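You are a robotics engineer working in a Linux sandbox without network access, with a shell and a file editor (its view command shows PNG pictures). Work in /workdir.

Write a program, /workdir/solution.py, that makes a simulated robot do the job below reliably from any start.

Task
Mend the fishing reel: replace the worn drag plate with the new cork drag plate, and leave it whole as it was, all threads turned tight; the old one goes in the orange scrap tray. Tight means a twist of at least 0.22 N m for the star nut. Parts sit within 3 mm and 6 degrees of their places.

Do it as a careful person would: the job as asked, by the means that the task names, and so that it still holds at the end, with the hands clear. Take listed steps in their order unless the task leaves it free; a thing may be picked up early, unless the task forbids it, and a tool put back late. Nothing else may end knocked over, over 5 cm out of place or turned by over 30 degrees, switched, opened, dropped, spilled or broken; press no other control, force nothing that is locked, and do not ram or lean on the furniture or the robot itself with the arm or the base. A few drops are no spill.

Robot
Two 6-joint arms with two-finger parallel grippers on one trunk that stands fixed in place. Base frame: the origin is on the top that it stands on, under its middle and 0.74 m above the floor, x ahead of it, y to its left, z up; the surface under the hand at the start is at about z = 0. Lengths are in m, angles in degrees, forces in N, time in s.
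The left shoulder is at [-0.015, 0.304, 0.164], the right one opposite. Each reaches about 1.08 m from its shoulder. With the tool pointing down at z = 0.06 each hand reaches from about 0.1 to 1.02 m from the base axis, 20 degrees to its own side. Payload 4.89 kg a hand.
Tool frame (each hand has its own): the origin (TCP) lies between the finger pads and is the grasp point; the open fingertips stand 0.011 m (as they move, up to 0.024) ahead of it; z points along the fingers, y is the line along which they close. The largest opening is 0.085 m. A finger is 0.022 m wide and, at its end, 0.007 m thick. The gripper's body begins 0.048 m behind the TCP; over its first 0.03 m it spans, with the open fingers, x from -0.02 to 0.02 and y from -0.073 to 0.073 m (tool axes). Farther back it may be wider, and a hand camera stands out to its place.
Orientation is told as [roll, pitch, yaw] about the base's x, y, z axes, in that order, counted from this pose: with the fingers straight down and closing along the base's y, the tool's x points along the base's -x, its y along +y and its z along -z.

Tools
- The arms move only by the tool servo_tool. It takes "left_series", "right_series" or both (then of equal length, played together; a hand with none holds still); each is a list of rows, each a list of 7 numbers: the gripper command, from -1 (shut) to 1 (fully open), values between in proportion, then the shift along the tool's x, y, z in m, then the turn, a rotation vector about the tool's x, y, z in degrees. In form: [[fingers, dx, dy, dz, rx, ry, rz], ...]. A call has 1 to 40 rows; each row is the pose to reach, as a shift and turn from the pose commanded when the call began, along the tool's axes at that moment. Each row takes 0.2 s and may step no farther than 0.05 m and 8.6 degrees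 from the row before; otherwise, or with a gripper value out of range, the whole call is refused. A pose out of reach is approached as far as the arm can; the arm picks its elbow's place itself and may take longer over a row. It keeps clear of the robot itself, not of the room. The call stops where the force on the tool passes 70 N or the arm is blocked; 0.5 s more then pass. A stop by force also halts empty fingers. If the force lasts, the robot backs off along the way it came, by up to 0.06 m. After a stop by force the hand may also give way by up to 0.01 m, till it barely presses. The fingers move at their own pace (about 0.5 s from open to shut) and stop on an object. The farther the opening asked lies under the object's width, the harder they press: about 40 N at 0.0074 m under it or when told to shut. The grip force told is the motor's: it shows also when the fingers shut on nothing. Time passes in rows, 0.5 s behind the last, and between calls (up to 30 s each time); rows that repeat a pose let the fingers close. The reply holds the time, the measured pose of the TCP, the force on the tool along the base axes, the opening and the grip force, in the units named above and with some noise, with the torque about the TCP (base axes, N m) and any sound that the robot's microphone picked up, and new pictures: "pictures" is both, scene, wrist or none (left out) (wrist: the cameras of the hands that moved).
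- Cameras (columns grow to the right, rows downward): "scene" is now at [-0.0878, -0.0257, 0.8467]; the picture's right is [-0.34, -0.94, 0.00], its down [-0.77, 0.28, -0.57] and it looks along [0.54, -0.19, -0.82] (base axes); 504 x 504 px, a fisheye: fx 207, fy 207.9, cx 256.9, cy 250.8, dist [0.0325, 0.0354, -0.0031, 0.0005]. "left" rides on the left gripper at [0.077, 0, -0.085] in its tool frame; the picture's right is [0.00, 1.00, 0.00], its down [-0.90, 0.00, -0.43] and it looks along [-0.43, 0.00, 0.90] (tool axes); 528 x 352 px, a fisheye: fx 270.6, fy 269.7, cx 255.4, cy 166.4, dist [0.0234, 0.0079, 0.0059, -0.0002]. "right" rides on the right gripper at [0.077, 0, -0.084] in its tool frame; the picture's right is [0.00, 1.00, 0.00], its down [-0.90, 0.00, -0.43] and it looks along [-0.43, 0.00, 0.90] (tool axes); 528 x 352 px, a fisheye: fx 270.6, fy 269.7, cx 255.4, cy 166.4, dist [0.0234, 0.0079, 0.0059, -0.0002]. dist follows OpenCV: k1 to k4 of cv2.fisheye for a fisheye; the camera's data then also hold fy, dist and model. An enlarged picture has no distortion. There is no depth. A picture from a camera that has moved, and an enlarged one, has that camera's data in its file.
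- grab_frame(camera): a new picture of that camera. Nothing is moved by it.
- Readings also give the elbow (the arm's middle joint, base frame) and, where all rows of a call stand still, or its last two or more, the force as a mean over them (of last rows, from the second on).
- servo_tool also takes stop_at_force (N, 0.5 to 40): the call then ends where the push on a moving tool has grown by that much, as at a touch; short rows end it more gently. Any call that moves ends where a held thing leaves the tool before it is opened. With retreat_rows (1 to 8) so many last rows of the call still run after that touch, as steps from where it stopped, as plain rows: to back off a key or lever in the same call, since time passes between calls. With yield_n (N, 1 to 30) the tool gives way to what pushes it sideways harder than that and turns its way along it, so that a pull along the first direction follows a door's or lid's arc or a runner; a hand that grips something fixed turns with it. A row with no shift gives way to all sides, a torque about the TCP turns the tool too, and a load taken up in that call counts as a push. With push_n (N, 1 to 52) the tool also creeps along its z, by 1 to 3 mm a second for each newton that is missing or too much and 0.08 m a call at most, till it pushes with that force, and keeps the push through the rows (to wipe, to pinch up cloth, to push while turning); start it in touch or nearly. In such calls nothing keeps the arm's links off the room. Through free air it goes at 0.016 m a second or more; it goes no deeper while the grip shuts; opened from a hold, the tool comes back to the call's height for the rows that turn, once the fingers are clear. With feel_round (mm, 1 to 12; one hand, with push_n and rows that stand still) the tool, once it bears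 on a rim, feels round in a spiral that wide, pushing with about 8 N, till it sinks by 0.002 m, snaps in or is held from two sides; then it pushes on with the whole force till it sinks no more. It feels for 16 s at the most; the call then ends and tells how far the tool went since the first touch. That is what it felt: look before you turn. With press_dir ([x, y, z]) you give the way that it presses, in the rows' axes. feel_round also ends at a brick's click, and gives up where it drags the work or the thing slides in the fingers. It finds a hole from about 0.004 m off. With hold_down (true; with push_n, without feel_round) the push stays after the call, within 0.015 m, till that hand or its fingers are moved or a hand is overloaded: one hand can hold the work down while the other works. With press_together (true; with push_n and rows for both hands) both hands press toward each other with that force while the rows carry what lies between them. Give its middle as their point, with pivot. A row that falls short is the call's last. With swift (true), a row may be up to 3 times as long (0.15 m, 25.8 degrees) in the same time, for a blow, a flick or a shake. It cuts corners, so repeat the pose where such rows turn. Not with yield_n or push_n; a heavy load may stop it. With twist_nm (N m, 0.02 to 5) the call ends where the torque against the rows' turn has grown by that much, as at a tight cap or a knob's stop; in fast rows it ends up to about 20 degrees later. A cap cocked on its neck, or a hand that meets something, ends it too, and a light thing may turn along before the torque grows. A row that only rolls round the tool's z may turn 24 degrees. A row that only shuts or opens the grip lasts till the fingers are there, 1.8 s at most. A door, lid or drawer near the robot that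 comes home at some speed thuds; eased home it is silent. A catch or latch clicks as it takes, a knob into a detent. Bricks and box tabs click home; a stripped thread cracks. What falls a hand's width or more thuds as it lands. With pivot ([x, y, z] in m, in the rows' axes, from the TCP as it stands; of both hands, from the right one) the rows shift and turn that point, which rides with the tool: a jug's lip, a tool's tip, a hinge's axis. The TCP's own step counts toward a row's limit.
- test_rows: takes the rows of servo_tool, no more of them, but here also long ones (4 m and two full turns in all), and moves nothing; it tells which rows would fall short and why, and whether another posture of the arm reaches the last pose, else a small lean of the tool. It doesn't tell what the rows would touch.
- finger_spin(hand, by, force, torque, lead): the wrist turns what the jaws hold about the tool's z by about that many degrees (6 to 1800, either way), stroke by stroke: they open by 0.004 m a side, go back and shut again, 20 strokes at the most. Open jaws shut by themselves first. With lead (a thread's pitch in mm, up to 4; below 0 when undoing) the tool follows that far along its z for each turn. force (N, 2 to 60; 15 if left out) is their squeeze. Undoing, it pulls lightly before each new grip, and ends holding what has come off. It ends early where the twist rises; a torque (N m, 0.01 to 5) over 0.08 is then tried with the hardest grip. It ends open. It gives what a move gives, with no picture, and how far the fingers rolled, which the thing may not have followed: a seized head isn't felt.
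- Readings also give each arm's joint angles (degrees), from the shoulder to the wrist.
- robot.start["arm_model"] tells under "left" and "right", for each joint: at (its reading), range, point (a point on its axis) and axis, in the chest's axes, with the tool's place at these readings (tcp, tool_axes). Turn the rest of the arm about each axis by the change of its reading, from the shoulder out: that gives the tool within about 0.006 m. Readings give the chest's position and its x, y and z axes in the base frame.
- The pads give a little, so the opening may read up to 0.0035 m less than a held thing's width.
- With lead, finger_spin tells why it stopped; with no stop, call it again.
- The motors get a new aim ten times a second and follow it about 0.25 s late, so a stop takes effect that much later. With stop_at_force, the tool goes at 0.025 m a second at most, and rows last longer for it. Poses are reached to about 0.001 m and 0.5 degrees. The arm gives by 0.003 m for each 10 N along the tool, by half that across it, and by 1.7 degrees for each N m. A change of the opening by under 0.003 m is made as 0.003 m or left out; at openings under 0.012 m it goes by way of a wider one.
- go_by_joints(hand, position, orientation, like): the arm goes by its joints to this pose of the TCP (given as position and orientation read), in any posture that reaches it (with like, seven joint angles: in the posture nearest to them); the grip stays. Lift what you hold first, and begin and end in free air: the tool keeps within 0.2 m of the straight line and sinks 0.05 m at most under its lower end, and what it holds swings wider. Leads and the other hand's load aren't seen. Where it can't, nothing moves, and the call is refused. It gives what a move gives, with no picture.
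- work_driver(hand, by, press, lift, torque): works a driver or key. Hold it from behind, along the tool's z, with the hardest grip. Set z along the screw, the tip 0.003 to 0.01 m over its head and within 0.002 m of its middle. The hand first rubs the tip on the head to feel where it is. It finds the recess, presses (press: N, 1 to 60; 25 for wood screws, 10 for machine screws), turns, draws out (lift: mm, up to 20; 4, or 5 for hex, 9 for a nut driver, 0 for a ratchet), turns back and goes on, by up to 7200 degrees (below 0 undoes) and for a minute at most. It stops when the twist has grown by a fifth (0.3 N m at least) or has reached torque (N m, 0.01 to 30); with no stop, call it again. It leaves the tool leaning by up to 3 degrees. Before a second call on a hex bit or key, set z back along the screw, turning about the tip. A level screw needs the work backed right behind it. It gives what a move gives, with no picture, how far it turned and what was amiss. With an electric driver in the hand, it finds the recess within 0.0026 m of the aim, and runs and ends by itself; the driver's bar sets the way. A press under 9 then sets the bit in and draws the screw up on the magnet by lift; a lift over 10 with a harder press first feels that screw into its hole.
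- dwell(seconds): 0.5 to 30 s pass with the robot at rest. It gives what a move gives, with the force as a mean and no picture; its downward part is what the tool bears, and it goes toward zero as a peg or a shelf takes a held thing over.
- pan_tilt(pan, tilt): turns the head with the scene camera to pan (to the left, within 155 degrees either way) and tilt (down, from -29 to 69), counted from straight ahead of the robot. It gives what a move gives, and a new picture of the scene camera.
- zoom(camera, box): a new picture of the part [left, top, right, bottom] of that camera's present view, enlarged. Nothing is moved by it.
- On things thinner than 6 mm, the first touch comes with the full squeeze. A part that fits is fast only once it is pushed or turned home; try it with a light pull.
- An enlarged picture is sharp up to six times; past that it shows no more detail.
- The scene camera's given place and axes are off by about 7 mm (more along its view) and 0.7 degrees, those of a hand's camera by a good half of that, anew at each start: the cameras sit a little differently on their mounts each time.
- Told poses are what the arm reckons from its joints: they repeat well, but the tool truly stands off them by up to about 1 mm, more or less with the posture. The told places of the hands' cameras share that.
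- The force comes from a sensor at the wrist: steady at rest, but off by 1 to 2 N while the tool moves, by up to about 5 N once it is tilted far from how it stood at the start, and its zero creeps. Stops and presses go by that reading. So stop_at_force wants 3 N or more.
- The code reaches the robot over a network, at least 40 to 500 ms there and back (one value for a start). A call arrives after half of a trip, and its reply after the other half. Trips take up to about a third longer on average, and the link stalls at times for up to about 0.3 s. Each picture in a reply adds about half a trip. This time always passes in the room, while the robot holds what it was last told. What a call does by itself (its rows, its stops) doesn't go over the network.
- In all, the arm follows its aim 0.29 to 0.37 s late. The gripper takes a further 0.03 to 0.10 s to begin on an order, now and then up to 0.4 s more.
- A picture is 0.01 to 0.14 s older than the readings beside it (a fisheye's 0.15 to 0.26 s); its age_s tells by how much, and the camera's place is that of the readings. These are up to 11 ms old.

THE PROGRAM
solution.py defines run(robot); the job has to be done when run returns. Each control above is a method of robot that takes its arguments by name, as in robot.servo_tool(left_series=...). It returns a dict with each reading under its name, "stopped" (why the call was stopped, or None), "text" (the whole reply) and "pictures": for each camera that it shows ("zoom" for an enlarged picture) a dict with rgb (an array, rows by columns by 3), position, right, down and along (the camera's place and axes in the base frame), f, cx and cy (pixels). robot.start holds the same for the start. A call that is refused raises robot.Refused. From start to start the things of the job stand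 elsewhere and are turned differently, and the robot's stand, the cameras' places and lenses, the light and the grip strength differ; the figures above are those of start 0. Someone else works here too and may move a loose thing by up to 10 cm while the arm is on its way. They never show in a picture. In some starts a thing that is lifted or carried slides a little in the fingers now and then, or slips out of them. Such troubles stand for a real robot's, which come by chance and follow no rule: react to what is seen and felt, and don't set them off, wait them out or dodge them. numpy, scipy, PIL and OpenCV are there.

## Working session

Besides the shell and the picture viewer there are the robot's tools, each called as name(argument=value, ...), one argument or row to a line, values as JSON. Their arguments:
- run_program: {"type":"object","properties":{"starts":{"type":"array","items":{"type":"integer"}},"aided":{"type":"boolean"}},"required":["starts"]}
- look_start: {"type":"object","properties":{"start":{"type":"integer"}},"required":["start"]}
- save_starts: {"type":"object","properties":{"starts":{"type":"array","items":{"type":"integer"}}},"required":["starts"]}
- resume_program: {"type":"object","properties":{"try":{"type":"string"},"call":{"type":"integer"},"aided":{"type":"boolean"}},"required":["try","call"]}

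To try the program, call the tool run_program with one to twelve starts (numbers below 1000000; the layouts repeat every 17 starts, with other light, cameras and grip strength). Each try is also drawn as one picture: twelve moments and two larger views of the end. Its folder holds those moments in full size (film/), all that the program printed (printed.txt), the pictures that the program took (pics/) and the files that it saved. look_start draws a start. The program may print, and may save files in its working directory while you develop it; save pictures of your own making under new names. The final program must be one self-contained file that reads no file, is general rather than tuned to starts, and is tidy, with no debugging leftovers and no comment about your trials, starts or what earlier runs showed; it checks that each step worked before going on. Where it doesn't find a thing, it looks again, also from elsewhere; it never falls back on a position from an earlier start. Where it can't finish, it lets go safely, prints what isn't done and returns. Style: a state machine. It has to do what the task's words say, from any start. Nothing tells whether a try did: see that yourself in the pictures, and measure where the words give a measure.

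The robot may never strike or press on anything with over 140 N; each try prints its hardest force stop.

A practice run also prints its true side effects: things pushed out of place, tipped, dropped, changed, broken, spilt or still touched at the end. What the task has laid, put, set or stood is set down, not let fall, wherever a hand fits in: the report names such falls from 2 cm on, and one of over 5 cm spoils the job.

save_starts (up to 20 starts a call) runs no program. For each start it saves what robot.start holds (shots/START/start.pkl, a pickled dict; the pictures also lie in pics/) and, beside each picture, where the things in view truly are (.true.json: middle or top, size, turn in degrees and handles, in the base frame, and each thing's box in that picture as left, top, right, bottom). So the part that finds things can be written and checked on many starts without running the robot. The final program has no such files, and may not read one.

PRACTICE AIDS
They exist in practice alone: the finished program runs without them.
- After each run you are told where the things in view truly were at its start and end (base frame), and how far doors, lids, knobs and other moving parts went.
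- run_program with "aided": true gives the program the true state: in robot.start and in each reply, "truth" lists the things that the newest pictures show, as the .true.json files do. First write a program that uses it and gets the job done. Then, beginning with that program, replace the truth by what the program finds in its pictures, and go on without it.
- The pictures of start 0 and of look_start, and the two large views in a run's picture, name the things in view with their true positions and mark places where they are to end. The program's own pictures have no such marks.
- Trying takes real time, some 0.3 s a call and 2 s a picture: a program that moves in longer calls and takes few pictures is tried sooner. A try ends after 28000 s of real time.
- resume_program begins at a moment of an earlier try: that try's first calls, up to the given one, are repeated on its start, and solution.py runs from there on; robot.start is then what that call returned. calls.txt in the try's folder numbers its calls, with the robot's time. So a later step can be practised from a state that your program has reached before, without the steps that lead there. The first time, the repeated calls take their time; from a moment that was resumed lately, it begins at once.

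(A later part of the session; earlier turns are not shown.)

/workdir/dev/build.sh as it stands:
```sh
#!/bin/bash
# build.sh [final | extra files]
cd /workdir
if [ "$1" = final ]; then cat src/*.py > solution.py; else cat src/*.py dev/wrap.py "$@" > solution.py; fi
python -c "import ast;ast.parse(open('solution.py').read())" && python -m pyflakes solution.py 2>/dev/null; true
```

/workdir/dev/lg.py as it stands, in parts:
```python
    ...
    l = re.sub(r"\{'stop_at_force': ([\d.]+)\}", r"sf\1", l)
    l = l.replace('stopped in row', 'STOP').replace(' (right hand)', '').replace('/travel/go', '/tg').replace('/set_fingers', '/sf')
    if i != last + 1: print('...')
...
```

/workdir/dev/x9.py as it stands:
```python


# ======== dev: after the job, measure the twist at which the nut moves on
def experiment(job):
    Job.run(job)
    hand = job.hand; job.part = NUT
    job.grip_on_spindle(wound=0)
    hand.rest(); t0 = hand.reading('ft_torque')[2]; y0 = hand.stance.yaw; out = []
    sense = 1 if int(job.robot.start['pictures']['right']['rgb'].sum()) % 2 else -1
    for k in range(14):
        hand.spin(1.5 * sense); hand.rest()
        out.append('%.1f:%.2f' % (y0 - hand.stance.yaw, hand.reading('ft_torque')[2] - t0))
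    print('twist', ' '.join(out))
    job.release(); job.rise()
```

run_program(
  starts=[402,405,410,411],
)

```text
start 402: the program ran to its end; ended at 509 s after 311 calls; force stops 0; side effects: none; picture: runs/040_start402/film.png
truly, at the start (base frame, m): new cork drag plate middle [0.166, -0.28, 0.005], turned 26.0 degrees; reel spool middle [0.251, -0.173, 0.072], turned -45.0 degrees; brass collar middle [0.251, -0.173, 0.097], turned -45.0 degrees; star nut middle [0.251, -0.173, 0.109], turned -45.0 degrees; scrap top [0.245, -0.386, 0.004], turned 151.0 degrees; reel leaflet middle [0.508, 0.049, 0.133], turned -48.0 degrees; orange scrap tray middle [0.245, -0.386, 0.01], turned 151.0 degrees
truly, at the end (base frame, m): new cork drag plate middle [0.252, -0.174, 0.045], turned 26.0 degrees; reel spool middle [0.251, -0.173, 0.072], turned -45.0 degrees; brass collar middle [0.251, -0.173, 0.097], turned -45.0 degrees; star nut middle [0.251, -0.173, 0.109], turned 173.0 degrees; worn drag plate middle [0.246, -0.386, 0.009], turned -104.0 degrees; scrap top [0.245, -0.386, 0.004], turned 151.0 degrees; orange scrap tray middle [0.245, -0.386, 0.01], turned 151.0 degrees; reel leaflet middle [0.508, 0.049, 0.133], turned -48.0 degrees
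Done: the cork plate is in, the star nut is tight and the worn plate lies in the tray.
twist -1.2:0.01 -2.5:-0.26 -4.3:-0.16 -5.6:-0.28 -7.4:0.00 -9.0:-0.27 -10.3:0.06 -11.8:0.11 -13.4:-0.03 -14.9:0.09 -16.3:0.07 -17.8:0.02 -19.3:-0.08 -20.7:0.01
t=509 calls=311 setbacks=1 Slipped@fetch:spoo

start 405: the program ran to its end; ended at 458 s after 285 calls; force stops 0; side effects: none; picture: runs/040_start405/film.png
truly, at the start (base frame, m): new cork drag plate middle [0.101, -0.207, 0.005], turned -109.0 degrees; reel spool middle [0.18, -0.102, 0.072], turned -45.0 degrees; brass collar middle [0.18, -0.102, 0.097], turned -45.0 degrees; star nut middle [0.18, -0.102, 0.109], turned -45.0 degrees; scrap top [0.311, -0.188, 0.004], turned 113.0 degrees; reel leaflet middle [0.363, 0.068, 0.133], turned -44.0 degrees; blue fishing line spool middle [0.742, -0.191, 0.011], turned -45.0 degrees; orange scrap tray middle [0.311, -0.188, 0.01], turned 113.0 degrees
truly, at the end (base frame, m): reel spool middle [0.181, -0.103, 0.072], turned -45.0 degrees; brass collar middle [0.181, -0.102, 0.097], turned -46.0 degrees; star nut middle [0.18, -0.102, 0.109], turned 170.0 degrees; worn drag plate middle [0.312, -0.188, 0.009], turned -75.0 degrees; scrap top [0.311, -0.188, 0.004], turned 113.0 degrees; orange scrap tray middle [0.311, -0.188, 0.01], turned 113.0 degrees; reel leaflet middle [0.363, 0.068, 0.133], turned -44.0 degrees
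Done: the cork plate is in, the star nut is tight and the worn plate lies in the tray.
twist 1.0:0.06 2.6:0.33 4.0:0.33 5.4:0.38 6.7:0.33 8.2:0.33 9.8:0.37 11.4:0.34 12.8:0.24 14.4:0.21 15.8:0.24 17.4:0.23 18.8:0.18 20.6:0.33
t=458 calls=285 setbacks=0

start 410: the program ran to its end; ended at 519 s after 316 calls; force stops 0; side effects: none; picture: runs/040_start410/film.png
truly, at the start (base frame, m): new cork drag plate middle [0.21, -0.312, 0.005], turned -141.0 degrees; reel spool middle [0.251, -0.173, 0.072], turned -45.0 degrees; brass collar middle [0.251, -0.173, 0.097], turned -45.0 degrees; star nut middle [0.251, -0.173, 0.109], turned -45.0 degrees; scrap top [0.45, -0.386, 0.004], turned -51.0 degrees; blue fishing line spool middle [0.813, -0.262, 0.011], turned -45.0 degrees; reel leaflet middle [0.472, 0.055, 0.133], turned -31.0 degrees; orange scrap tray middle [0.45, -0.386, 0.01], turned -51.0 degrees
truly, at the end (base frame, m): new cork drag plate middle [0.251, -0.173, 0.045], turned -110.0 degrees; reel spool middle [0.251, -0.173, 0.072], turned -45.0 degrees; brass collar middle [0.252, -0.173, 0.097], turned -44.0 degrees; star nut middle [0.251, -0.173, 0.109], turned 176.0 degrees; worn drag plate middle [0.452, -0.387, 0.009], turned -90.0 degrees; scrap top [0.45, -0.386, 0.004], turned -51.0 degrees; reel leaflet middle [0.472, 0.055, 0.133], turned -31.0 degrees; orange scrap tray middle [0.45, -0.386, 0.01], turned -51.0 degrees
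Done: the cork plate is in, the star nut is tight and the worn plate lies in the tray.
twist -1.3:-0.41 -2.9:-0.45 -4.3:-0.33 -6.0:-0.11 -7.4:-0.36 -9.0:-0.33 -10.4:-0.30 -11.8:-0.31 -13.6:-0.05 -15.0:-0.28 -16.4:-0.14 -17.9:-0.07 -19.4:-0.20 -20.8:-0.18
t=519 calls=316 setbacks=1 Slipped@fetch:spoo

start 411: the program ran to its end; ended at 449 s after 287 calls; force stops 0; side effects: none; picture: runs/040_start411/film.png
truly, at the start (base frame, m): new cork drag plate middle [0.242, -0.333, 0.005], turned -58.0 degrees; reel spool middle [0.251, -0.173, 0.072], turned -45.0 degrees; brass collar middle [0.251, -0.173, 0.097], turned -45.0 degrees; star nut middle [0.251, -0.173, 0.109], turned -45.0 degrees; scrap top [0.566, -0.314, 0.004], turned -30.0 degrees; reel leaflet middle [0.511, 0.038, 0.133], turned -46.0 degrees; orange scrap tray middle [0.566, -0.314, 0.01], turned -30.0 degrees
truly, at the end (base frame, m): new cork drag plate middle [0.251, -0.173, 0.045], turned -12.0 degrees; reel spool middle [0.251, -0.173, 0.072], turned -45.0 degrees; brass collar middle [0.251, -0.173, 0.097], turned -45.0 degrees; star nut middle [0.251, -0.173, 0.109], turned 173.0 degrees; worn drag plate middle [0.568, -0.314, 0.009], turned -105.0 degrees; scrap top [0.566, -0.314, 0.004], turned -30.0 degrees; reel leaflet middle [0.511, 0.038, 0.133], turned -46.0 degrees; orange scrap tray middle [0.566, -0.314, 0.01], turned -30.0 degrees
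Done: the cork plate is in, the star nut is tight and the worn plate lies in the tray.
twist -1.2:-0.34 -2.5:-0.01 -4.2:-0.06 -5.4:-0.01 -7.0:-0.41 -8.8:-0.17 -10.2:-0.15 -11.5:-0.10 -13.3:-0.28 -14.8:-0.29 -16.2:-0.23 -17.7:0.00 -19.2:-0.11 -20.7:-0.18
t=449 calls=287 setbacks=0
```

```bash
cd /workdir; cat dev/x4.py; dev/build.sh dev/x4.py
```

```text
# ======== dev: let go of carried parts at random, to exercise the recovery
DROP_P, DROP_MAX, DROP_PARTS = 0.5, 5, (NUT, COLLAR, SPOOL, CORK, WORN)
def experiment(job):
    rng = np.random.default_rng(int(job.robot.start['pictures']['right']['rgb'].sum()) + 1)
    hand, go, drops = job.hand, job.hand.go, []
    def _go(*stances):
        caller = _sys._getframe(1).f_code.co_name, _sys._getframe(2).f_code.co_name
        if (job.hold and caller[0] == 'travel' and job.part in DROP_PARTS and len(drops) < DROP_MAX and drops.count(job.part) < 2
                and abs(job.hold.lean) < 30 and rng.random() < DROP_P * (0.4 if job.part is SPOOL else 1)):
            path = hand.path(hand.aim, *stances); k = rng.integers(1, len(path) + 1)
            for first in range(0, k, 40): hand.play(path[first:min(k, first + 40)])
            drops.append(job.part); hand.set_fingers(job.part.width + 0.004)
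            LOG('DROP', job.part.name, _mm(job.held_place())); _trail.append('DROP')
            raise Slipped
        go(*stances)
    hand.go = _go
    Job.run(job)
```

run_program(
  starts=[500,501,502,503,504,505,506,507,508,509],
)

```text
start 500: the program ran to its end; ended at 587 s after 352 calls; force stops 0; side effects: none; picture: runs/041_start500/film.png
truly, at the start (base frame, m): new cork drag plate middle [0.182, -0.325, 0.005], turned 142.0 degrees; reel spool middle [0.251, -0.173, 0.072], turned -45.0 degrees; brass collar middle [0.251, -0.173, 0.097], turned -45.0 degrees; star nut middle [0.251, -0.173, 0.109], turned -45.0 degrees; scrap top [0.461, -0.292, 0.004], turned -129.0 degrees; reel leaflet middle [0.529, -0.001, 0.133], turned -43.0 degrees; orange scrap tray middle [0.461, -0.292, 0.01], turned -129.0 degrees
truly, at the end (base frame, m): new cork drag plate middle [0.251, -0.173, 0.045], turned 48.0 degrees; reel spool middle [0.251, -0.173, 0.072], turned -45.0 degrees; brass collar middle [0.251, -0.173, 0.097], turned -45.0 degrees; star nut middle [0.251, -0.173, 0.109], turned 154.0 degrees; worn drag plate middle [0.461, -0.291, 0.009], turned -75.0 degrees; scrap top [0.461, -0.292, 0.004], turned -129.0 degrees; orange scrap tray middle [0.461, -0.292, 0.01], turned -129.0 degrees; reel leaflet middle [0.529, -0.001, 0.133], turned -43.0 degrees
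Done: the cork plate is in, the star nut is tight and the worn plate lies in the tray.
t=586 calls=352 setbacks=3 DROP Slipped@park:star DROP Slipped@put_on:cork DROP Slipped@put_on:cork rescue:cork

start 501: the program ran to its end; ended at 534 s after 317 calls; force stops 0; side effects: none; picture: runs/041_start501/film.png
truly, at the start (base frame, m): new cork drag plate middle [0.091, -0.048, 0.005], turned -162.0 degrees; reel spool middle [0.18, -0.102, 0.072], turned -45.0 degrees; brass collar middle [0.18, -0.102, 0.097], turned -45.0 degrees; star nut middle [0.18, -0.102, 0.109], turned -45.0 degrees; scrap top [0.262, -0.331, 0.004], turned 47.0 degrees; reel leaflet middle [0.308, 0.075, 0.133], turned -36.0 degrees; orange scrap tray middle [0.262, -0.331, 0.01], turned 47.0 degrees
truly, at the end (base frame, m): new cork drag plate middle [0.18, -0.102, 0.045], turned -175.0 degrees; reel spool middle [0.181, -0.103, 0.072], turned -45.0 degrees; brass collar middle [0.181, -0.102, 0.097], turned -96.0 degrees; star nut middle [0.18, -0.102, 0.109], turned 126.0 degrees; worn drag plate middle [0.261, -0.331, 0.009], turned -105.0 degrees; scrap top [0.262, -0.331, 0.004], turned 47.0 degrees; reel leaflet middle [0.308, 0.075, 0.133], turned -36.0 degrees; orange scrap tray middle [0.262, -0.331, 0.01], turned 47.0 degrees
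Done: the cork plate is in, the star nut is tight and the worn plate lies in the tray.
t=534 calls=317 setbacks=3 DROP Slipped@park:star DROP Slipped@park:coll DROP Slipped@put_on:star

start 502: the program ran to its end; ended at 847 s after 474 calls; force stops 0; side effects: none; picture: runs/041_start502/film.png
truly, at the start (base frame, m): new cork drag plate middle [0.239, -0.23, 0.005], turned -173.0 degrees; reel spool middle [0.305, -0.15, 0.072], turned -90.0 degrees; brass collar middle [0.305, -0.15, 0.097], turned -90.0 degrees; star nut middle [0.305, -0.15, 0.109], turned -90.0 degrees; scrap top [0.37, -0.412, 0.004], turned -152.0 degrees; reel leaflet middle [0.639, -0.18, 0.133], turned -89.0 degrees; orange scrap tray middle [0.37, -0.412, 0.01], turned -152.0 degrees; blue fishing line spool middle [0.64, -0.61, 0.011], turned -90.0 degrees
truly, at the end (base frame, m): new cork drag plate middle [0.305, -0.15, 0.045], turned -160.0 degrees; reel spool middle [0.305, -0.15, 0.072], turned -90.0 degrees; brass collar middle [0.306, -0.15, 0.097], turned -143.0 degrees; star nut middle [0.305, -0.15, 0.109], turned -89.0 degrees; worn drag plate middle [0.365, -0.411, 0.009], turned -132.0 degrees; scrap top [0.37, -0.412, 0.004], turned -152.0 degrees; reel leaflet middle [0.639, -0.18, 0.133], turned -89.0 degrees; orange scrap tray middle [0.37, -0.412, 0.01], turned -152.0 degrees
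Done: the cork plate is in, the star nut is tight and the worn plate lies in the tray.
t=847 calls=474 setbacks=8 DROP Slipped@park:star DROP Slipped@park:coll DROP Slipped@park:spoo rescue:spoo DROP Slipped@scrap:worn DROP Slipped@scrap:worn rescue:worn turn_over:star Slipped@park:star

start 503: the program ran to its end; ended at 662 s after 383 calls; force stops 0; side effects: none; picture: runs/041_start503/film.png
truly, at the start (base frame, m): new cork drag plate middle [0.355, -0.026, 0.005], turned 111.0 degrees; reel spool middle [0.305, -0.15, 0.072], turned -90.0 degrees; brass collar middle [0.305, -0.15, 0.097], turned -90.0 degrees; star nut middle [0.305, -0.15, 0.109], turned -90.0 degrees; scrap top [0.251, -0.287, 0.004], turned 172.0 degrees; reel leaflet middle [0.588, -0.167, 0.133], turned -99.0 degrees; blue fishing line spool middle [0.64, -0.61, 0.011], turned -90.0 degrees
truly, at the end (base frame, m): new cork drag plate middle [0.305, -0.15, 0.045], turned -62.0 degrees; reel spool middle [0.305, -0.15, 0.072], turned -90.0 degrees; brass collar middle [0.305, -0.15, 0.097], turned -90.0 degrees; star nut middle [0.305, -0.15, 0.109], turned -89.0 degrees; worn drag plate middle [0.25, -0.285, 0.009], turned -135.0 degrees; scrap top [0.251, -0.287, 0.004], turned 172.0 degrees; orange scrap tray middle [0.251, -0.287, 0.01], turned 172.0 degrees; reel leaflet middle [0.588, -0.167, 0.133], turned -99.0 degrees
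Done: the cork plate is in, the star nut is tight and the worn plate lies in the tray.
t=662 calls=383 setbacks=5 DROP Slipped@park:star Slipped@fetch:cork Slipped@put_on:cork rescue:cork DROP Slipped@park:cork DROP Slipped@put_on:cork

start 504: the program ran to its end; ended at 729 s after 455 calls; force stops 0; side effects: none; picture: runs/041_start504/film.png
truly, at the start (base frame, m): new cork drag plate middle [0.166, -0.28, 0.005], turned 26.0 degrees; reel spool middle [0.251, -0.173, 0.072], turned -45.0 degrees; brass collar middle [0.251, -0.173, 0.097], turned -45.0 degrees; star nut middle [0.251, -0.173, 0.109], turned -45.0 degrees; scrap top [0.245, -0.386, 0.004], turned 151.0 degrees; reel leaflet middle [0.508, 0.049, 0.133], turned -48.0 degrees
truly, at the end (base frame, m): new cork drag plate middle [0.251, -0.173, 0.045], turned -48.0 degrees; reel spool middle [0.251, -0.173, 0.072], turned -45.0 degrees; brass collar middle [0.251, -0.173, 0.097], turned 170.0 degrees; star nut middle [0.251, -0.173, 0.109], turned 157.0 degrees; worn drag plate middle [0.244, -0.385, 0.009], turned -88.0 degrees; scrap top [0.245, -0.386, 0.004], turned 151.0 degrees; orange scrap tray middle [0.245, -0.386, 0.01], turned 151.0 degrees; reel leaflet middle [0.508, 0.049, 0.133], turned -48.0 degrees
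Done: the cork plate is in, the star nut is tight and the worn plate lies in the tray.
t=729 calls=455 setbacks=8 DROP Slipped@park:spoo DROP Slipped@scrap:worn rescue:worn DROP Slipped@put_on:cork rescue:cork rescue:cork DROP Slipped@park:cork turn_over:cork Slipped@park:cork DROP Slipped@put_on:coll

start 505: the program ran to its end; ended at 810 s after 426 calls; force stops 0; side effects: none; picture: runs/041_start505/film.png
truly, at the start (base frame, m): new cork drag plate middle [0.13, -0.276, 0.005], turned 10.0 degrees; reel spool middle [0.305, -0.15, 0.072], turned -90.0 degrees; brass collar middle [0.305, -0.15, 0.097], turned -90.0 degrees; star nut middle [0.305, -0.15, 0.109], turned -90.0 degrees; scrap top [0.321, -0.354, 0.004], turned -94.0 degrees; reel leaflet middle [0.617, -0.034, 0.133], turned -95.0 degrees; orange scrap tray middle [0.321, -0.354, 0.01], turned -94.0 degrees
truly, at the end (base frame, m): new cork drag plate middle [0.306, -0.15, 0.045], turned 10.0 degrees; reel spool middle [0.305, -0.15, 0.072], turned -89.0 degrees; brass collar middle [0.305, -0.15, 0.097], turned -91.0 degrees; star nut middle [0.305, -0.15, 0.109], turned -27.0 degrees; worn drag plate middle [0.322, -0.355, 0.009], turned -135.0 degrees; scrap top [0.325, -0.354, 0.004], turned -95.0 degrees; orange scrap tray middle [0.325, -0.354, 0.01], turned -95.0 degrees; reel leaflet middle [0.617, -0.034, 0.133], turned -95.0 degrees
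Done: the cork plate is in, the star nut is tight and the worn plate lies in the tray.
t=810 calls=426 setbacks=6 DROP Slipped@park:star DROP Slipped@scrap:worn rescue:worn DROP Slipped@scrap:worn rescue:worn rescue:worn DROP Slipped@put_on:spoo DROP Slipped@put_on:star

start 506: the program ran to its end; ended at 815 s after 423 calls; force stops 0; side effects: none; picture: runs/041_start506/film.png
truly, at the start (base frame, m): new cork drag plate middle [0.282, -0.245, 0.005], turned -86.0 degrees; reel spool middle [0.305, -0.15, 0.072], turned -90.0 degrees; brass collar middle [0.305, -0.15, 0.097], turned -90.0 degrees; star nut middle [0.305, -0.15, 0.109], turned -90.0 degrees; scrap top [0.118, -0.213, 0.004], turned -27.0 degrees; reel leaflet middle [0.647, -0.122, 0.133], turned -85.0 degrees; blue fishing line spool middle [0.64, -0.61, 0.011], turned -90.0 degrees; orange scrap tray middle [0.118, -0.213, 0.01], turned -27.0 degrees
truly, at the end (base frame, m): new cork drag plate middle [0.305, -0.151, 0.045], turned 130.0 degrees; reel spool middle [0.305, -0.149, 0.072], turned -90.0 degrees; brass collar middle [0.305, -0.15, 0.097], turned -82.0 degrees; star nut middle [0.305, -0.15, 0.109], turned 94.0 degrees; worn drag plate middle [0.119, -0.213, 0.009], turned -120.0 degrees; scrap top [0.118, -0.213, 0.004], turned -27.0 degrees; orange scrap tray middle [0.118, -0.213, 0.01], turned -27.0 degrees; reel leaflet middle [0.647, -0.122, 0.133], turned -85.0 degrees
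Done: the cork plate is in, the star nut is tight and the worn plate lies in the tray.
t=815 calls=423 setbacks=6 DROP Slipped@park:coll DROP Slipped@park:spoo DROP Slipped@put_on:cork turn_over:cork DROP Slipped@put_on:cork rescue:cork DROP Slipped@put_on:spoo rescue:spoo

start 507: the program ran to its end; ended at 1090 s after 638 calls; force stops 0; side effects: none; picture: runs/041_start507/film.png
truly, at the start (base frame, m): new cork drag plate middle [0.101, -0.207, 0.005], turned -109.0 degrees; reel spool middle [0.18, -0.102, 0.072], turned -45.0 degrees; brass collar middle [0.18, -0.102, 0.097], turned -45.0 degrees; star nut middle [0.18, -0.102, 0.109], turned -45.0 degrees; scrap top [0.311, -0.188, 0.004], turned 113.0 degrees; reel leaflet middle [0.363, 0.068, 0.133], turned -44.0 degrees
truly, at the end (base frame, m): new cork drag plate middle [0.18, -0.102, 0.045], turned -121.0 degrees; reel spool middle [0.18, -0.102, 0.073], turned -64.0 degrees; brass collar middle [0.206, -0.109, 0.083], turned -76.0 degrees; star nut middle [0.33, -0.32, 0.006], turned 150.0 degrees; worn drag plate middle [0.313, -0.189, 0.009], turned -59.0 degrees; scrap top [0.311, -0.188, 0.004], turned 113.0 degrees; reel leaflet middle [0.363, 0.068, 0.133], turned -44.0 degrees; orange scrap tray middle [0.311, -0.188, 0.01], turned 113.0 degrees
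Not done, because the collar lies where the fingers cannot get at it: the collar is not on the reel; the star nut is not on the reel; the star nut has not been tightened.
t=1090 calls=638 setbacks=9 DROP Slipped@put_on:cork DROP Slipped@put_on:cork DROP Slipped@put_on:coll DROP Slipped@put_on:coll rescue:coll rescue:coll rescue:coll rescue:coll rescue:coll rescue:coll Stuck@rescue:coll give_up:coll

start 508: the program ran to its end; ended at 463 s after 256 calls; force stops 0; side effects: none; picture: runs/041_start508/film.png
truly, at the start (base frame, m): new cork drag plate middle [0.374, -0.213, 0.005], turned -74.0 degrees; reel spool middle [0.18, -0.102, 0.072], turned -45.0 degrees; brass collar middle [0.18, -0.102, 0.097], turned -45.0 degrees; star nut middle [0.18, -0.102, 0.109], turned -45.0 degrees; scrap top [0.218, -0.322, 0.004], turned 0.0 degrees; reel leaflet middle [0.421, -0.029, 0.133], turned -47.0 degrees; blue fishing line spool middle [0.742, -0.191, 0.011], turned -45.0 degrees
truly, at the end (base frame, m): new cork drag plate middle [0.18, -0.103, 0.045], turned -47.0 degrees; reel spool middle [0.326, -0.143, 0.024], turned 163.0 degrees; star nut middle [0.249, -0.2, 0.006], turned -179.0 degrees; worn drag plate middle [0.218, -0.322, 0.009], turned -15.0 degrees; scrap top [0.218, -0.322, 0.004], turned 0.0 degrees; reel leaflet middle [0.421, -0.029, 0.133], turned -47.0 degrees; orange scrap tray middle [0.218, -0.322, 0.01], turned 0.0 degrees
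Not done, because the spool lies where the fingers cannot get at it: the spool is not on the reel; the collar is not on the reel; the star nut is not on the reel; the star nut has not been tightened.
t=463 calls=256 setbacks=4 DROP Slipped@park:star Slipped@fetch:spoo DROP Slipped@put_on:spoo rescue:spoo Stuck@rescue:spoo give_up:spoo

start 509: the program ran to its end; ended at 638 s after 399 calls; force stops 0; side effects: none; picture: runs/041_start509/film.png
truly, at the start (base frame, m): new cork drag plate middle [0.198, -0.337, 0.005], turned -119.0 degrees; reel spool middle [0.305, -0.15, 0.072], turned -90.0 degrees; brass collar middle [0.305, -0.15, 0.097], turned -90.0 degrees; star nut middle [0.305, -0.15, 0.109], turned -90.0 degrees; scrap top [0.332, -0.506, 0.004], turned -86.0 degrees; reel leaflet middle [0.576, -0.243, 0.133], turned -103.0 degrees; orange scrap tray middle [0.332, -0.506, 0.01], turned -86.0 degrees; blue fishing line spool middle [0.64, -0.61, 0.011], turned -90.0 degrees
truly, at the end (base frame, m): new cork drag plate middle [0.305, -0.15, 0.045], turned -85.0 degrees; reel spool middle [0.305, -0.15, 0.072], turned -85.0 degrees; brass collar middle [0.305, -0.15, 0.097], turned 124.0 degrees; star nut middle [0.305, -0.15, 0.109], turned -150.0 degrees; worn drag plate middle [0.332, -0.503, 0.009], turned -147.0 degrees; scrap top [0.332, -0.504, 0.004], turned -86.0 degrees; reel leaflet middle [0.576, -0.243, 0.133], turned -103.0 degrees
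Done: the cork plate is in, the star nut is tight and the worn plate lies in the tray.
t=638 calls=399 setbacks=3 DROP Slipped@park:star rescue:star DROP Slipped@scrap:worn DROP Slipped@put_on:coll rescue:coll
```

```bash
cd /workdir && awk '/DROP collar/{n++} n==2' runs/041_start507/log.txt | grep -E "^==|^!!|loc[0-9]|rescue/" | sed -E 's/ T \[[^]]*\]//; s/stopped in row/STOP/' | cut -c1-150 | head -50; grep -E "loc[0-9]|test" runs/041_start508/log.txt | tail -4 | cut -c1-200; grep -h "park/look_again" runs/041_start508/log.txt | cut -c1-120
```

```text
!! put_on Slipped()
== recover collar call 243
   loc37 recover/search/examine collar 3 at [210.0 -102.0 86.0] score 0.95 [208.9 -102.6 82.6] yaw 3 tilt 1 fall -164
== rescue collar call 266
268 431.7 rescue/approach/travel/go 27  [228.4 -87.1 129.8] [-0.8, 34.1, 37.9] F [-1.2, 1.0, -0.8] w40.8 f0 j3  
269 432.8 rescue/pick_up/grip/settle 0  [228.3 -87.1 129.8] [-0.8, 34.1, 38.0] F [-1.5, 1.1, -1.0] w40.8 f0 j3  
270 435.5 rescue/pick_up/grip/probe 9 {'stop_at_force': 8.0} [215.8 -96.5 106.6] [-0.7, 34.1, 38.0] F [-0.1, 1.2, 0.4] w40.8 f0 j3 STOP 9 (right hand)
271 436.7 rescue/pick_up/grip/shut/set_fingers 1  [216.8 -95.3 108.9] [-0.6, 34.0, 38.1] F [0.3, 2.6, 5.7] w21.1 f42 j3  
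272 438.3 rescue/pick_up/withdraw/probe 9 {'stop_at_force': 12.0} [219.2 -93.7 112.4] [-0.7, 33.9, 38.1] F [1.4, 0.7, 3.5] w0.0 f28 j3 STOP 3 (right h
273 439.9 rescue/pick_up/let_go/release/set_fingers 1  [219.2 -93.6 112.4] [-0.7, 34.0, 38.1] F [-0.8, 1.0, -0.8] w40.1 f0 j3  
274 442.6 rescue/pick_up/let_go/withdraw/probe 9 {'stop_at_force': 12.0} [231.3 -83.2 136.3] [-0.7, 34.0, 38.1] F [-1.0, 0.7, -1.1] w40.1 f0 j3  
== recover collar call 274
   loc40 recover/search/examine collar 3 at [206.0 -110.0 86.0] score 0.97 [206.9 -109.3 81.9] yaw 3 tilt 1 fall 44
== rescue collar call 296
298 476.5 rescue/approach/travel/go 10  [206.9 -108.6 131.2] [1.3, -0.3, 143.4] F [-0.1, 0.0, 0.4] w40.1 f0 j-102  
299 477.5 rescue/pick_up/grip/settle 0  [207.8 -109.0 131.3] [1.3, -0.3, 143.5] F [-0.3, -0.1, 0.1] w40.1 f0 j-102  
300 479.4 rescue/pick_up/grip/probe 9 {'stop_at_force': 8.0} [208.0 -108.6 118.0] [1.4, -0.2, 143.5] F [0.4, -0.5, 0.6] w40.1 f0 j-102 STOP 6 (right h
301 482.1 rescue/pick_up/grip/let_go/withdraw/probe 9 {'stop_at_force': 12.0} [208.2 -108.0 147.4] [1.3, -0.3, 143.5] F [0.3, -0.5, -0.5] w40.1 f0 j-1
== recover collar call 301
   loc43 recover/search/examine collar 3 at [206.0 -110.0 86.0] score 0.95 [206.6 -108.9 82.5] yaw 0 tilt 2 fall 63
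== rescue collar call 323
325 518.5 rescue/approach/travel/go 33  [207.5 -106.9 131.8] [-2.4, -0.3, -36.7] F [-0.2, 0.0, 0.4] w40.1 f0 j79  
326 519.5 rescue/pick_up/grip/settle 0  [207.5 -106.9 131.9] [-2.3, -0.4, -36.6] F [-0.3, -0.2, 0.3] w40.1 f0 j79  
327 521.5 rescue/pick_up/grip/probe 9 {'stop_at_force': 8.0} [207.6 -107.9 117.3] [-2.5, -0.4, -36.6] F [0.6, 0.1, 0.9] w40.1 f0 j79 STOP 7 (right han
328 524.1 rescue/pick_up/grip/let_go/withdraw/probe 9 {'stop_at_force': 12.0} [208.2 -106.5 146.9] [-2.3, -0.4, -36.6] F [-0.1, -0.2, -0.3] w40.1 f0 j
== recover collar call 328
   loc46 recover/search/examine collar 3 at [250.0 -38.0 66.0] score 0.47 [221.2 -20.0 20.6] yaw -9 tilt 75 fall -132
   loc47 recover/search/examine collar 3 at [198.0 -142.0 86.0] score 0.72 [206.4 -109.0 82.6] yaw -0 tilt 1 fall -90
== rescue collar call 359
361 579.5 rescue/approach/travel/go 21  [221.3 -120.4 131.8] [0.9, 25.8, -36.3] F [-0.6, -0.3, -0.2] w40.1 f0 j54  
362 580.5 rescue/pick_up/grip/settle 0  [221.3 -120.4 131.7] [0.9, 25.8, -36.2] F [-0.4, -0.2, -0.4] w40.1 f0 j54  
363 582.3 rescue/pick_up/grip/probe 9 {'stop_at_force': 8.0} [217.6 -117.3 120.8] [0.7, 25.7, -36.3] F [0.0, -0.8, 1.3] w40.1 f1 j55 STOP 6 (right han
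364 584.9 rescue/pick_up/grip/let_go/withdraw/probe 9 {'stop_at_force': 12.0} [227.8 -125.5 147.9] [0.9, 25.8, -36.3] F [-0.4, -0.3, -1.2] w40.1 f0 j5
== recover collar call 364
   loc50 recover/search/examine collar 3 at [266.0 -62.0 26.0] score 0.51 [263.1 -59.4 26.0] yaw 2 tilt 111 fall 44
   loc51 recover/search/examine collar 3 at [250.0 -38.0 66.0] score 0.50 [220.0 -20.2 20.3] yaw 0 tilt 67 fall -131
   loc53 recover/search/examine collar 3 at [198.0 -142.0 86.0] score 0.72 [206.5 -109.0 82.5] yaw 0 tilt 1 fall 45
   loc54 recover/search/examine collar 3 at [238.0 -118.0 116.0] score 0.96 [206.4 -109.2 81.4] yaw -0 tilt 1 fall 140
   loc56 recover/search/examine collar 3 at [258.0 26.0 56.0] score 0.48 [289.0 22.7 28.0] yaw 6 tilt 85 fall 52
   loc57 recover/search/examine collar 3 at [214.0 74.0 26.0] score 0.45 [219.7 81.7 13.6] yaw 2 tilt 88 fall 45
   loc59 recover/search/examine collar 3 at [270.0 -182.0 6.0] score 0.20 [285.4 -213.1 13.0] yaw 9 tilt 70 fall -49
   loc60 recover/search/examine collar 3 at [382.0 -170.0 56.0] score 0.22 [381.5 -193.3 24.9] yaw -3 tilt 63 fall -160
   loc62 recover/search/examine collar 3 at [130.0 -122.0 6.0] score 0.35 [132.6 -105.7 12.2] yaw -0 tilt 75 fall 45
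   loc63 recover/search/examine collar 3 at [290.0 18.0 46.0] score 0.47 [289.1 21.9 25.8] yaw 1 tilt 86 fall 52
== rescue collar call 507
509 845.5 rescue/approach/travel/go 22  [274.7 -58.1 72.4] [8.9, 11.4, 42.5] F [-0.3, 0.2, 0.0] w40.1 f0 j-6  
510 846.5 rescue/pick_up/grip/settle 0  [274.8 -58.0 72.5] [8.9, 11.4, 42.6] F [-0.3, 0.2, 0.0] w40.1 f0 j-6  
511 849.1 rescue/pick_up/grip/probe 9 {'stop_at_force': 8.0} [268.0 -59.0 46.0] [8.9, 11.4, 42.6] F [0.4, -0.2, 1.0] w40.1 f0 j-6 STOP 9 (right hand):
512 850.3 rescue/pick_up/grip/shut/set_fingers 1  [271.6 -61.6 49.8] [9.0, 11.0, 42.7] F [9.8, -13.2, 8.2] w16.1 f42 j-7  
513 852.4 rescue/pick_up/grip/let_go/release/set_fingers 1  [271.2 -61.7 49.7] [9.1, 11.0, 42.6] F [0.1, 0.2, -0.4] w40.1 f0 j-7  
140   test right hand would fall short: row 14, 15, 16, 17, 18, 19, 20, 21, 22, 23 (row 14: the arm would meet the robot's body; short by 0.016 m and 2.0 degrees
141   test right hand would fall short: row 17, 18, 19, 20, 21, 22, 23, 24, 25, 26 (row 17: the arm would meet the robot's body; short by 0.021 m and 2.0 degrees
   loc23 recover/search/examine spool 3 at [378.0 -386.0 24.0] score 0.97 [380.1 -387.0 22.1] yaw 85 tilt 0 fall 0
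   loc37 recover/search/examine spool 3 at [326.0 -150.0 54.0] score 1.10 [327.6 -142.9 24.0] yaw 160 tilt 160 fall 69
   see10 park/look_again/see_lying/see collar OK [300.9 -139.9 0.0] off [-0.1 -0.2 0.0] edge [0.79 0.61] col 1.00 yaw 0.
   see13 park/look_again/see_lying/see spool OK [360.3 -310.3 0.0] off [-0.1 0.2 0.0] edge [0.82 0.46 0.56] col 0.96 yaw
   see32 park/look_again/see_lying/see spool OK [360.0 -310.9 0.0] off [0.4 -0.8 0.0] edge [0.83 0.42 0.59] col 0.96 yaw
```

```bash
cd /workdir && ls && wc -l src/* && cat dev/build.sh && ls runs | tail -5
```

```text
dev
pics
runs
shots
solution.py
src
start0
  168 src/a_model.py
  149 src/b_view.py
  120 src/c_find.py
  144 src/c_match.py
  168 src/d_hand.py
  153 src/e_room.py
  211 src/f_cell.py
  534 src/g_job.py
 1647 total
#!/bin/bash
# build.sh [final | extra files]
cd /workdir
if [ "$1" = final ]; then cat src/*.py > solution.py; else cat src/*.py dev/wrap.py "$@" > solution.py; fi
python -c "import ast;ast.parse(open('solution.py').read())" && python -m pyflakes solution.py 2>/dev/null; true
041_start505
041_start506
041_start507
041_start508
041_start509
```

```bash
cd /workdir && cat src/a_model.py src/b_view.py
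```

```text
"""Mend a fishing reel: swap its worn drag plate for the new cork one.

The right arm does the work and its hand camera does the measuring; the left arm keeps out of the way.
Lengths are in metres and angles in degrees. A part's place is the middle of its underside.
"""
from dataclasses import dataclass, replace
from functools import cached_property
from itertools import product

import cv2
import numpy as np
from scipy.optimize import least_squares
from scipy.spatial.transform import Rotation

X, Y, Z = np.eye(3)


# ---------------------------------------------------------------- geometry

def heading(angle):
    """Horizontal unit vectors at these angles from the x axis."""
    angle = np.radians(angle)
    return np.stack([np.cos(angle), np.sin(angle), np.zeros_like(angle)], -1)


def bearing(vector):
    return np.degrees(np.arctan2(vector[1], vector[0]))


def wrap(angle, period=360):
    return (angle + period / 2) % period - period / 2


def unit(vector):
    return vector / max(np.linalg.norm(vector), 1e-12)


def at_height(point, z):
    return np.array([point[0], point[1], z])


def span(a, b):
    """Horizontal distance between two points."""
    return float(np.hypot(a[0] - b[0], a[1] - b[1]))


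def turned(*angles, order='xyz'):
    return Rotation.from_euler(order, angles, degrees=True).as_matrix()


@dataclass(frozen=True)
class Pose:
    """Where a thing is: it is turned by yaw about its own axis, which leans by tilt toward the bearing fall."""
    place: np.ndarray
    yaw: float = 0.0
    tilt: float = 0.0
    fall: float = 0.0

    @cached_property
    def axes(self):
        return turned(self.yaw - self.fall, self.tilt, self.fall, order='zyz')

    def points(self, own):
        """Points of the thing's own frame in the base frame."""
        return self.place + own @ self.axes.T

    def overturned(self, height):
        """The same pose of a thing of this height that is alike on both faces, counted from its other face."""
        return Pose(self.points(height * Z), 2 * self.fall - self.yaw, 180 - self.tilt, self.fall + 180)


@dataclass(frozen=True)
class Stance:
    """A pose of the tool. The yaw is not wrapped, so it also tells how the wrist is wound.

    A positive lean swings the fingertips to the camera's side.
    """
    place: np.ndarray
    yaw: float
    lean: float = 0.0
    roll: float = 0.0

    @cached_property
    def axes(self):
        return turned(self.roll, self.lean, self.yaw) * (-1, 1, -1)

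    def moved(self, by):
        return replace(self, place=self.place + by)

    def at(self, z):
        return replace(self, place=at_height(self.place, z))

    def near(self, other, distance, angle):
        turn = Rotation.from_matrix(self.axes.T @ other.axes).magnitude()
        return np.linalg.norm(self.place - other.place) < distance and np.degrees(turn) < angle


PALM, WRIST = 0.048, 0.242      # how far behind the TCP the gripper's body begins and the wrist bends


def fingertip(opening):
    """How far the fingertips stand ahead of the TCP."""
    return np.sqrt(0.0575 ** 2 - (opening / 2 - 0.0057) ** 2) - 0.033


# ---------------------------------------------------------------- the reel and its parts

def drum(radius, bottom, top, middle=0.0):
    """A cylinder, as the corners of its two faces."""
    outline = middle + radius * heading(np.arange(0, 360, 15.0))
    return np.array([outline + bottom * Z, outline + top * Z])


def nut_arm(angle):
    """A bar from the nut's hub outward, with as many corners as a drum."""
    corners = [out * heading(angle) + side * heading(angle + 90)
               for out, side in ((0.0102, -0.004), (0.023, -0.004), (0.023, 0.004), (0.0102, 0.004))]
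    return np.repeat([corners + 0.001 * Z, corners + 0.011 * Z], 6, axis=1)


@dataclass(frozen=True, eq=False)
class Part:
    """A round part that goes on the spindle. Heights count from its underside."""
    name: str
    radius: float
    height: float
    seat: float         # height above the table at which it sits on the reel
    width: float        # between the pads
    tips: float         # height of the fingertips in a grip
    rings: tuple        # (radius, height) of the circular edges seen from above
    face: tuple         # (radius, height) of a circle on its top that shows its colour
    colours: tuple      # that of its top comes first
    shape: tuple        # prisms, the one with the bore first
    match: float        # how well they fit pictures in which the part shows clearly
    period: int = 0     # the tool's yaw in a grip is the part's plus a multiple of this; 0 for any yaw
    two_faced: bool = False     # either side may be up

    def turn(self, angle):
        """The least turn that looks like a turn by this angle."""
        return wrap(angle, self.period) if self.period else 0


SPINDLE_TOP, BORE = 0.1145, 0.0044
PITCH, THREAD_START = 0.00125, 0.1105      # the nut rests at that height before its thread takes
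DOT_CIRCLE, DOT_RADIUS, DOT_HEIGHT = 0.033, 0.00645, 0.028
DOT_ANGLES = np.array([45, 90, 135, 225, 270, 315])
TRAY_HALF, TRAY_HEIGHT, TRAY_FLOOR = np.array([0.065, 0.055]), 0.02, 0.004
LEAFLET_HALF, LEAFLET_HEIGHT = np.array([0.21, 0.0965]), 0.265

NUT = Part('star nut', radius=0.0235, height=0.012, seat=0.103, width=0.044, tips=0.0015,
           rings=((0.00425, 0.012), (0.01025, 0.012)), face=(0.007, 0.012), colours=('red',),
           shape=(drum(0.011, 0, 0.012), *map(nut_arm, range(0, 360, 60))), match=0.66, period=60, two_faced=True)
COLLAR = Part('collar', radius=0.011, height=0.012, seat=0.091, width=0.022, tips=0.0015,
              rings=((0.00445, 0.012), (0.01025, 0.012)), face=(0.0075, 0.012), colours=('brass',),
              shape=(drum(0.011, 0, 0.012),), match=0.74, two_faced=True)
SPOOL = Part('spool', radius=0.05, height=0.047, seat=0.049, width=0.032, tips=0.031,
             rings=((0.0044, 0.042), (0.0152, 0.042), (0.04965, 0.0274)), face=(0.043, 0.028), colours=('grey', 'line'),
             shape=(drum(0.016, 0.028, 0.042), drum(0.05, 0, 0.003), drum(0.043, 0.003, 0.025),
                    drum(0.05, 0.025, 0.028), *(drum(0.007, 0.028, 0.047, 0.04 * side) for side in (X, -X)),
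                    *(drum(DOT_RADIUS, 0.028, 0.0282, DOT_CIRCLE * way) for way in heading(DOT_ANGLES))),
             match=0.7, period=180)
CORK = Part('cork plate', radius=0.026, height=0.009, seat=0.040, width=0.052, tips=0.001,
            rings=((0.0044, 0.009), (0.02535, 0.0083)), face=(0.016, 0.009), colours=('cork', 'brass'),
            shape=(drum(0.026, 0, 0.009),), match=0.85)
WORN = replace(CORK, name='worn plate', rings=((0.0256, 0.0068),), colours=('dark', 'brass'), match=0.62,
               two_faced=True)


# ---------------------------------------------------------------- pictures

COLOURS = {     # ranges of hue, saturation and value
    'red': ((-25, 8), (0.3, 1), (0.08, 1)),
    'orange': ((6, 24), (0.55, 1), (0.15, 1)),
    'cork': ((20, 55), (0.18, 0.8), (0.15, 1)),
    'brass': ((25, 75), (0.15, 1), (0.12, 1)),
    'line': ((60, 100), (0.35, 1), (0.15, 1)),
    'grey': ((-180, 180), (0, 0.4), (0.2, 1)),
    'dark': ((-180, 180), (0, 1), (0.001, 0.42)),
    'paper': ((-180, 180), (0, 0.2), (0.35, 1)),
    'table': ((95, 172), (0.12, 0.7), (0.08, 0.8)),
}


class View:
    """A picture with its camera's place and axes (the rows right, down and along)."""

    def __init__(self, picture, place=None, axes=None):
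        self.lens = picture
        self.place = np.array(picture['position']) if place is None else place
        self.axes = np.array([picture[k] for k in ('right', 'down', 'along')]) if axes is None else axes

    @cached_property
    def image(self):
        return cv2.GaussianBlur(self.lens['rgb'].astype(np.float32), (0, 0), 0.6)

    def project(self, points):
        x, y, z = np.moveaxis((points - self.place) @ self.axes.T, -1, 0)
        lens = self.lens
        if lens.get('model') == 'fisheye':
            off_axis = np.maximum(np.hypot(x, y), 1e-9)
            angle = np.minimum(np.arctan2(off_axis, z), 1.5)
            scale = angle * np.polyval([*lens['dist'][::-1], 1], angle ** 2) / off_axis
        else:
            scale = 1 / np.maximum(z, 1e-6)
        return np.stack([lens['cx'] + lens['f'] * x * scale, lens['cy'] + lens.get('fy', lens['f']) * y * scale], -1)

    def sample(self, image, points):
        """What an image like this view's holds at a two-dimensional array of points; nan outside it."""
        pixels = np.clip(self.project(points), -9, 9999).astype(np.float32)
        return cv2.remap(image, pixels, None, cv2.INTER_LINEAR, borderValue=(np.nan,) * 3)

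    def colours(self, points):
        return self.sample(self.image, points)

    def pixel_size(self, point):
        return np.linalg.norm(point - self.place) / self.lens['f']

    def box(self, point, radius):
        """A square of the picture that holds a ball of this radius round the point."""
        size = np.array(self.lens['rgb'].shape[1::-1])
        half = np.clip(radius / self.pixel_size(point), 30, size.min() / 2)
        middle = np.clip(self.project(point), half, size - half)
        return [int(edge) for edge in (*(middle - half), *(middle + half))]


def flat_grid(middle, half, step):
    """Points on the level plane through middle, with x along the columns and y along the rows."""
    ticks = np.arange(-round(half / step), round(half / step) + 1) * step
    return middle + ticks[None, :, None] * X + ticks[:, None, None] * Y


def has_colour(rgb, *names):
    """Which of a two-dimensional array of colours are of one of these kinds."""
    hsv = cv2.cvtColor(np.nan_to_num(rgb) / 255, cv2.COLOR_RGB2HSV)
    hsv[..., 0] = wrap(hsv[..., 0])
    return np.any([cv2.inRange(hsv, *np.array(COLOURS[name]).T) for name in names], axis=0)


def edge_strength(view, rings, places, blur):
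    """For each place, how well each ring round it shows as an edge, from 0 to 1."""
    outward = heading(np.arange(0, 360, 9.0) + 2)
    strengths = []
    for radius, height in rings:
        middles = places[:, None] + height * Z
        inner, outer = (view.colours(middles + (radius + side) * outward) for side in (-blur, blur))
        step = np.linalg.norm(outer - inner, axis=-1) / (np.linalg.norm(outer + inner, axis=-1) + 40)
        step = np.nan_to_num(step)
        strengths.append(np.mean(step / (step + 0.06), axis=1))
    return np.array(strengths)


def fit_rings(view, rings, guess, freedoms):
    """Shift the rings from guess, by at most the vectors in freedoms, to where they lie best on edges.

    Returns the place, and for each ring how much better it shows there than a little wider or narrower.
    """
    limit = np.linalg.norm(freedoms, axis=1)
    directions = np.array(freedoms) / limit[:, None]
    pixel = view.pixel_size(guess)
    shift, reach, step = np.zeros_like(limit), limit, max(min(limit.max() / 3, 0.001), pixel)
    while step > 0.00004:
        ticks = [np.arange(-np.ceil(r / step), np.ceil(r / step) + 1) * step for r in reach]
        shifts = np.clip(shift + np.stack(np.meshgrid(*ticks), -1).reshape(-1, len(reach)), -limit, limit)
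        strength = edge_strength(view, rings, guess + shifts @ directions, max(0.7 * step, pixel))
        shift = shifts[np.argmax(np.sqrt(strength).sum(0))]
        reach, step = np.minimum(reach, 1.5 * step), step / 2.5
    place = guess + shift @ directions
    blur, aside = max(1.3 * pixel, 0.0003), max(4 * pixel, 0.0016)
    on, wider, narrower = (edge_strength(view, [(r + d, h) for r, h in rings], place[None], blur)[:, 0]
                           for d in (0, aside, -aside))
    return place, on - np.minimum(wider, narrower)


def colour_share(view, part, place):
    """How much of the part's face, if it lay there, has the part's colour."""
    radius, height = part.face
    circle = place + height * Z + radius * heading(np.arange(0, 360, 7.5))
    return float(has_colour(view.colours(circle[None]), part.colours[0]).mean())


def part_yaw(view, part, place):
    """The direction of an arm of the nut, or of the spool's two knobs."""
    if not part.period:
        return 0.0
    yaws = np.arange(0, part.period, 0.5)
    if part is NUT:
        arms = heading(yaws[:, None] + np.arange(0, 360, 60.0))
        points = np.concatenate([place + 0.0105 * Z + r * arms for r in np.linspace(0.015, 0.021, 7)], axis=1)
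        match = has_colour(view.colours(points), 'red').mean(1)
    else:
        dots = place + DOT_HEIGHT * Z + DOT_CIRCLE * heading(yaws[:, None] + DOT_ANGLES)
        points = np.concatenate([dots + 0.8 * DOT_RADIUS * way for way in heading(np.arange(0, 360, 45.0))], axis=1)
        match = -np.log(np.nan_to_num(view.colours(points).max(-1), nan=100) + 20).mean(1)
    best = yaws[np.argmax(match)]
    near = wrap(yaws - best, part.period)
    weight = np.maximum(match - match.max() + 0.3 * np.ptp(match), 0) * (abs(near) < 20) + 1e-9
    return float(best + np.average(near, weights=weight))


def speckle(view, place):
    """How plainly the plate that lies there shows the dark specks of cork; its brass back has none."""
    grid = flat_grid(place + CORK.height * Z, CORK.radius, 0.0005)
    shade = cv2.GaussianBlur(np.log(np.nan_to_num(view.colours(grid))[..., 1:].sum(-1) + 10), (0, 0), 1.6)
    xx, yy, xy = (cv2.Sobel(shade, -1, *order) for order in ((2, 0), (0, 2), (1, 1)))
    dips = (xx + yy) / 2 - np.hypot((xx - yy) / 2, xy)
    radii = np.linalg.norm((grid - place)[..., :2], axis=-1)
    return float(np.percentile(dips[(radii > 0.008) & (radii < 0.021)], 99))


def see_part(view, part, guess, freedoms):
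    """The part's pose near guess, or None if it is not there."""
    place, edges = fit_rings(view, part.rings, guess, freedoms)
    if min(edges[-1], edges.mean()) < 0.25 or colour_share(view, part, place) < 0.45:
        return None
    return Pose(place, part_yaw(view, part, place))
```

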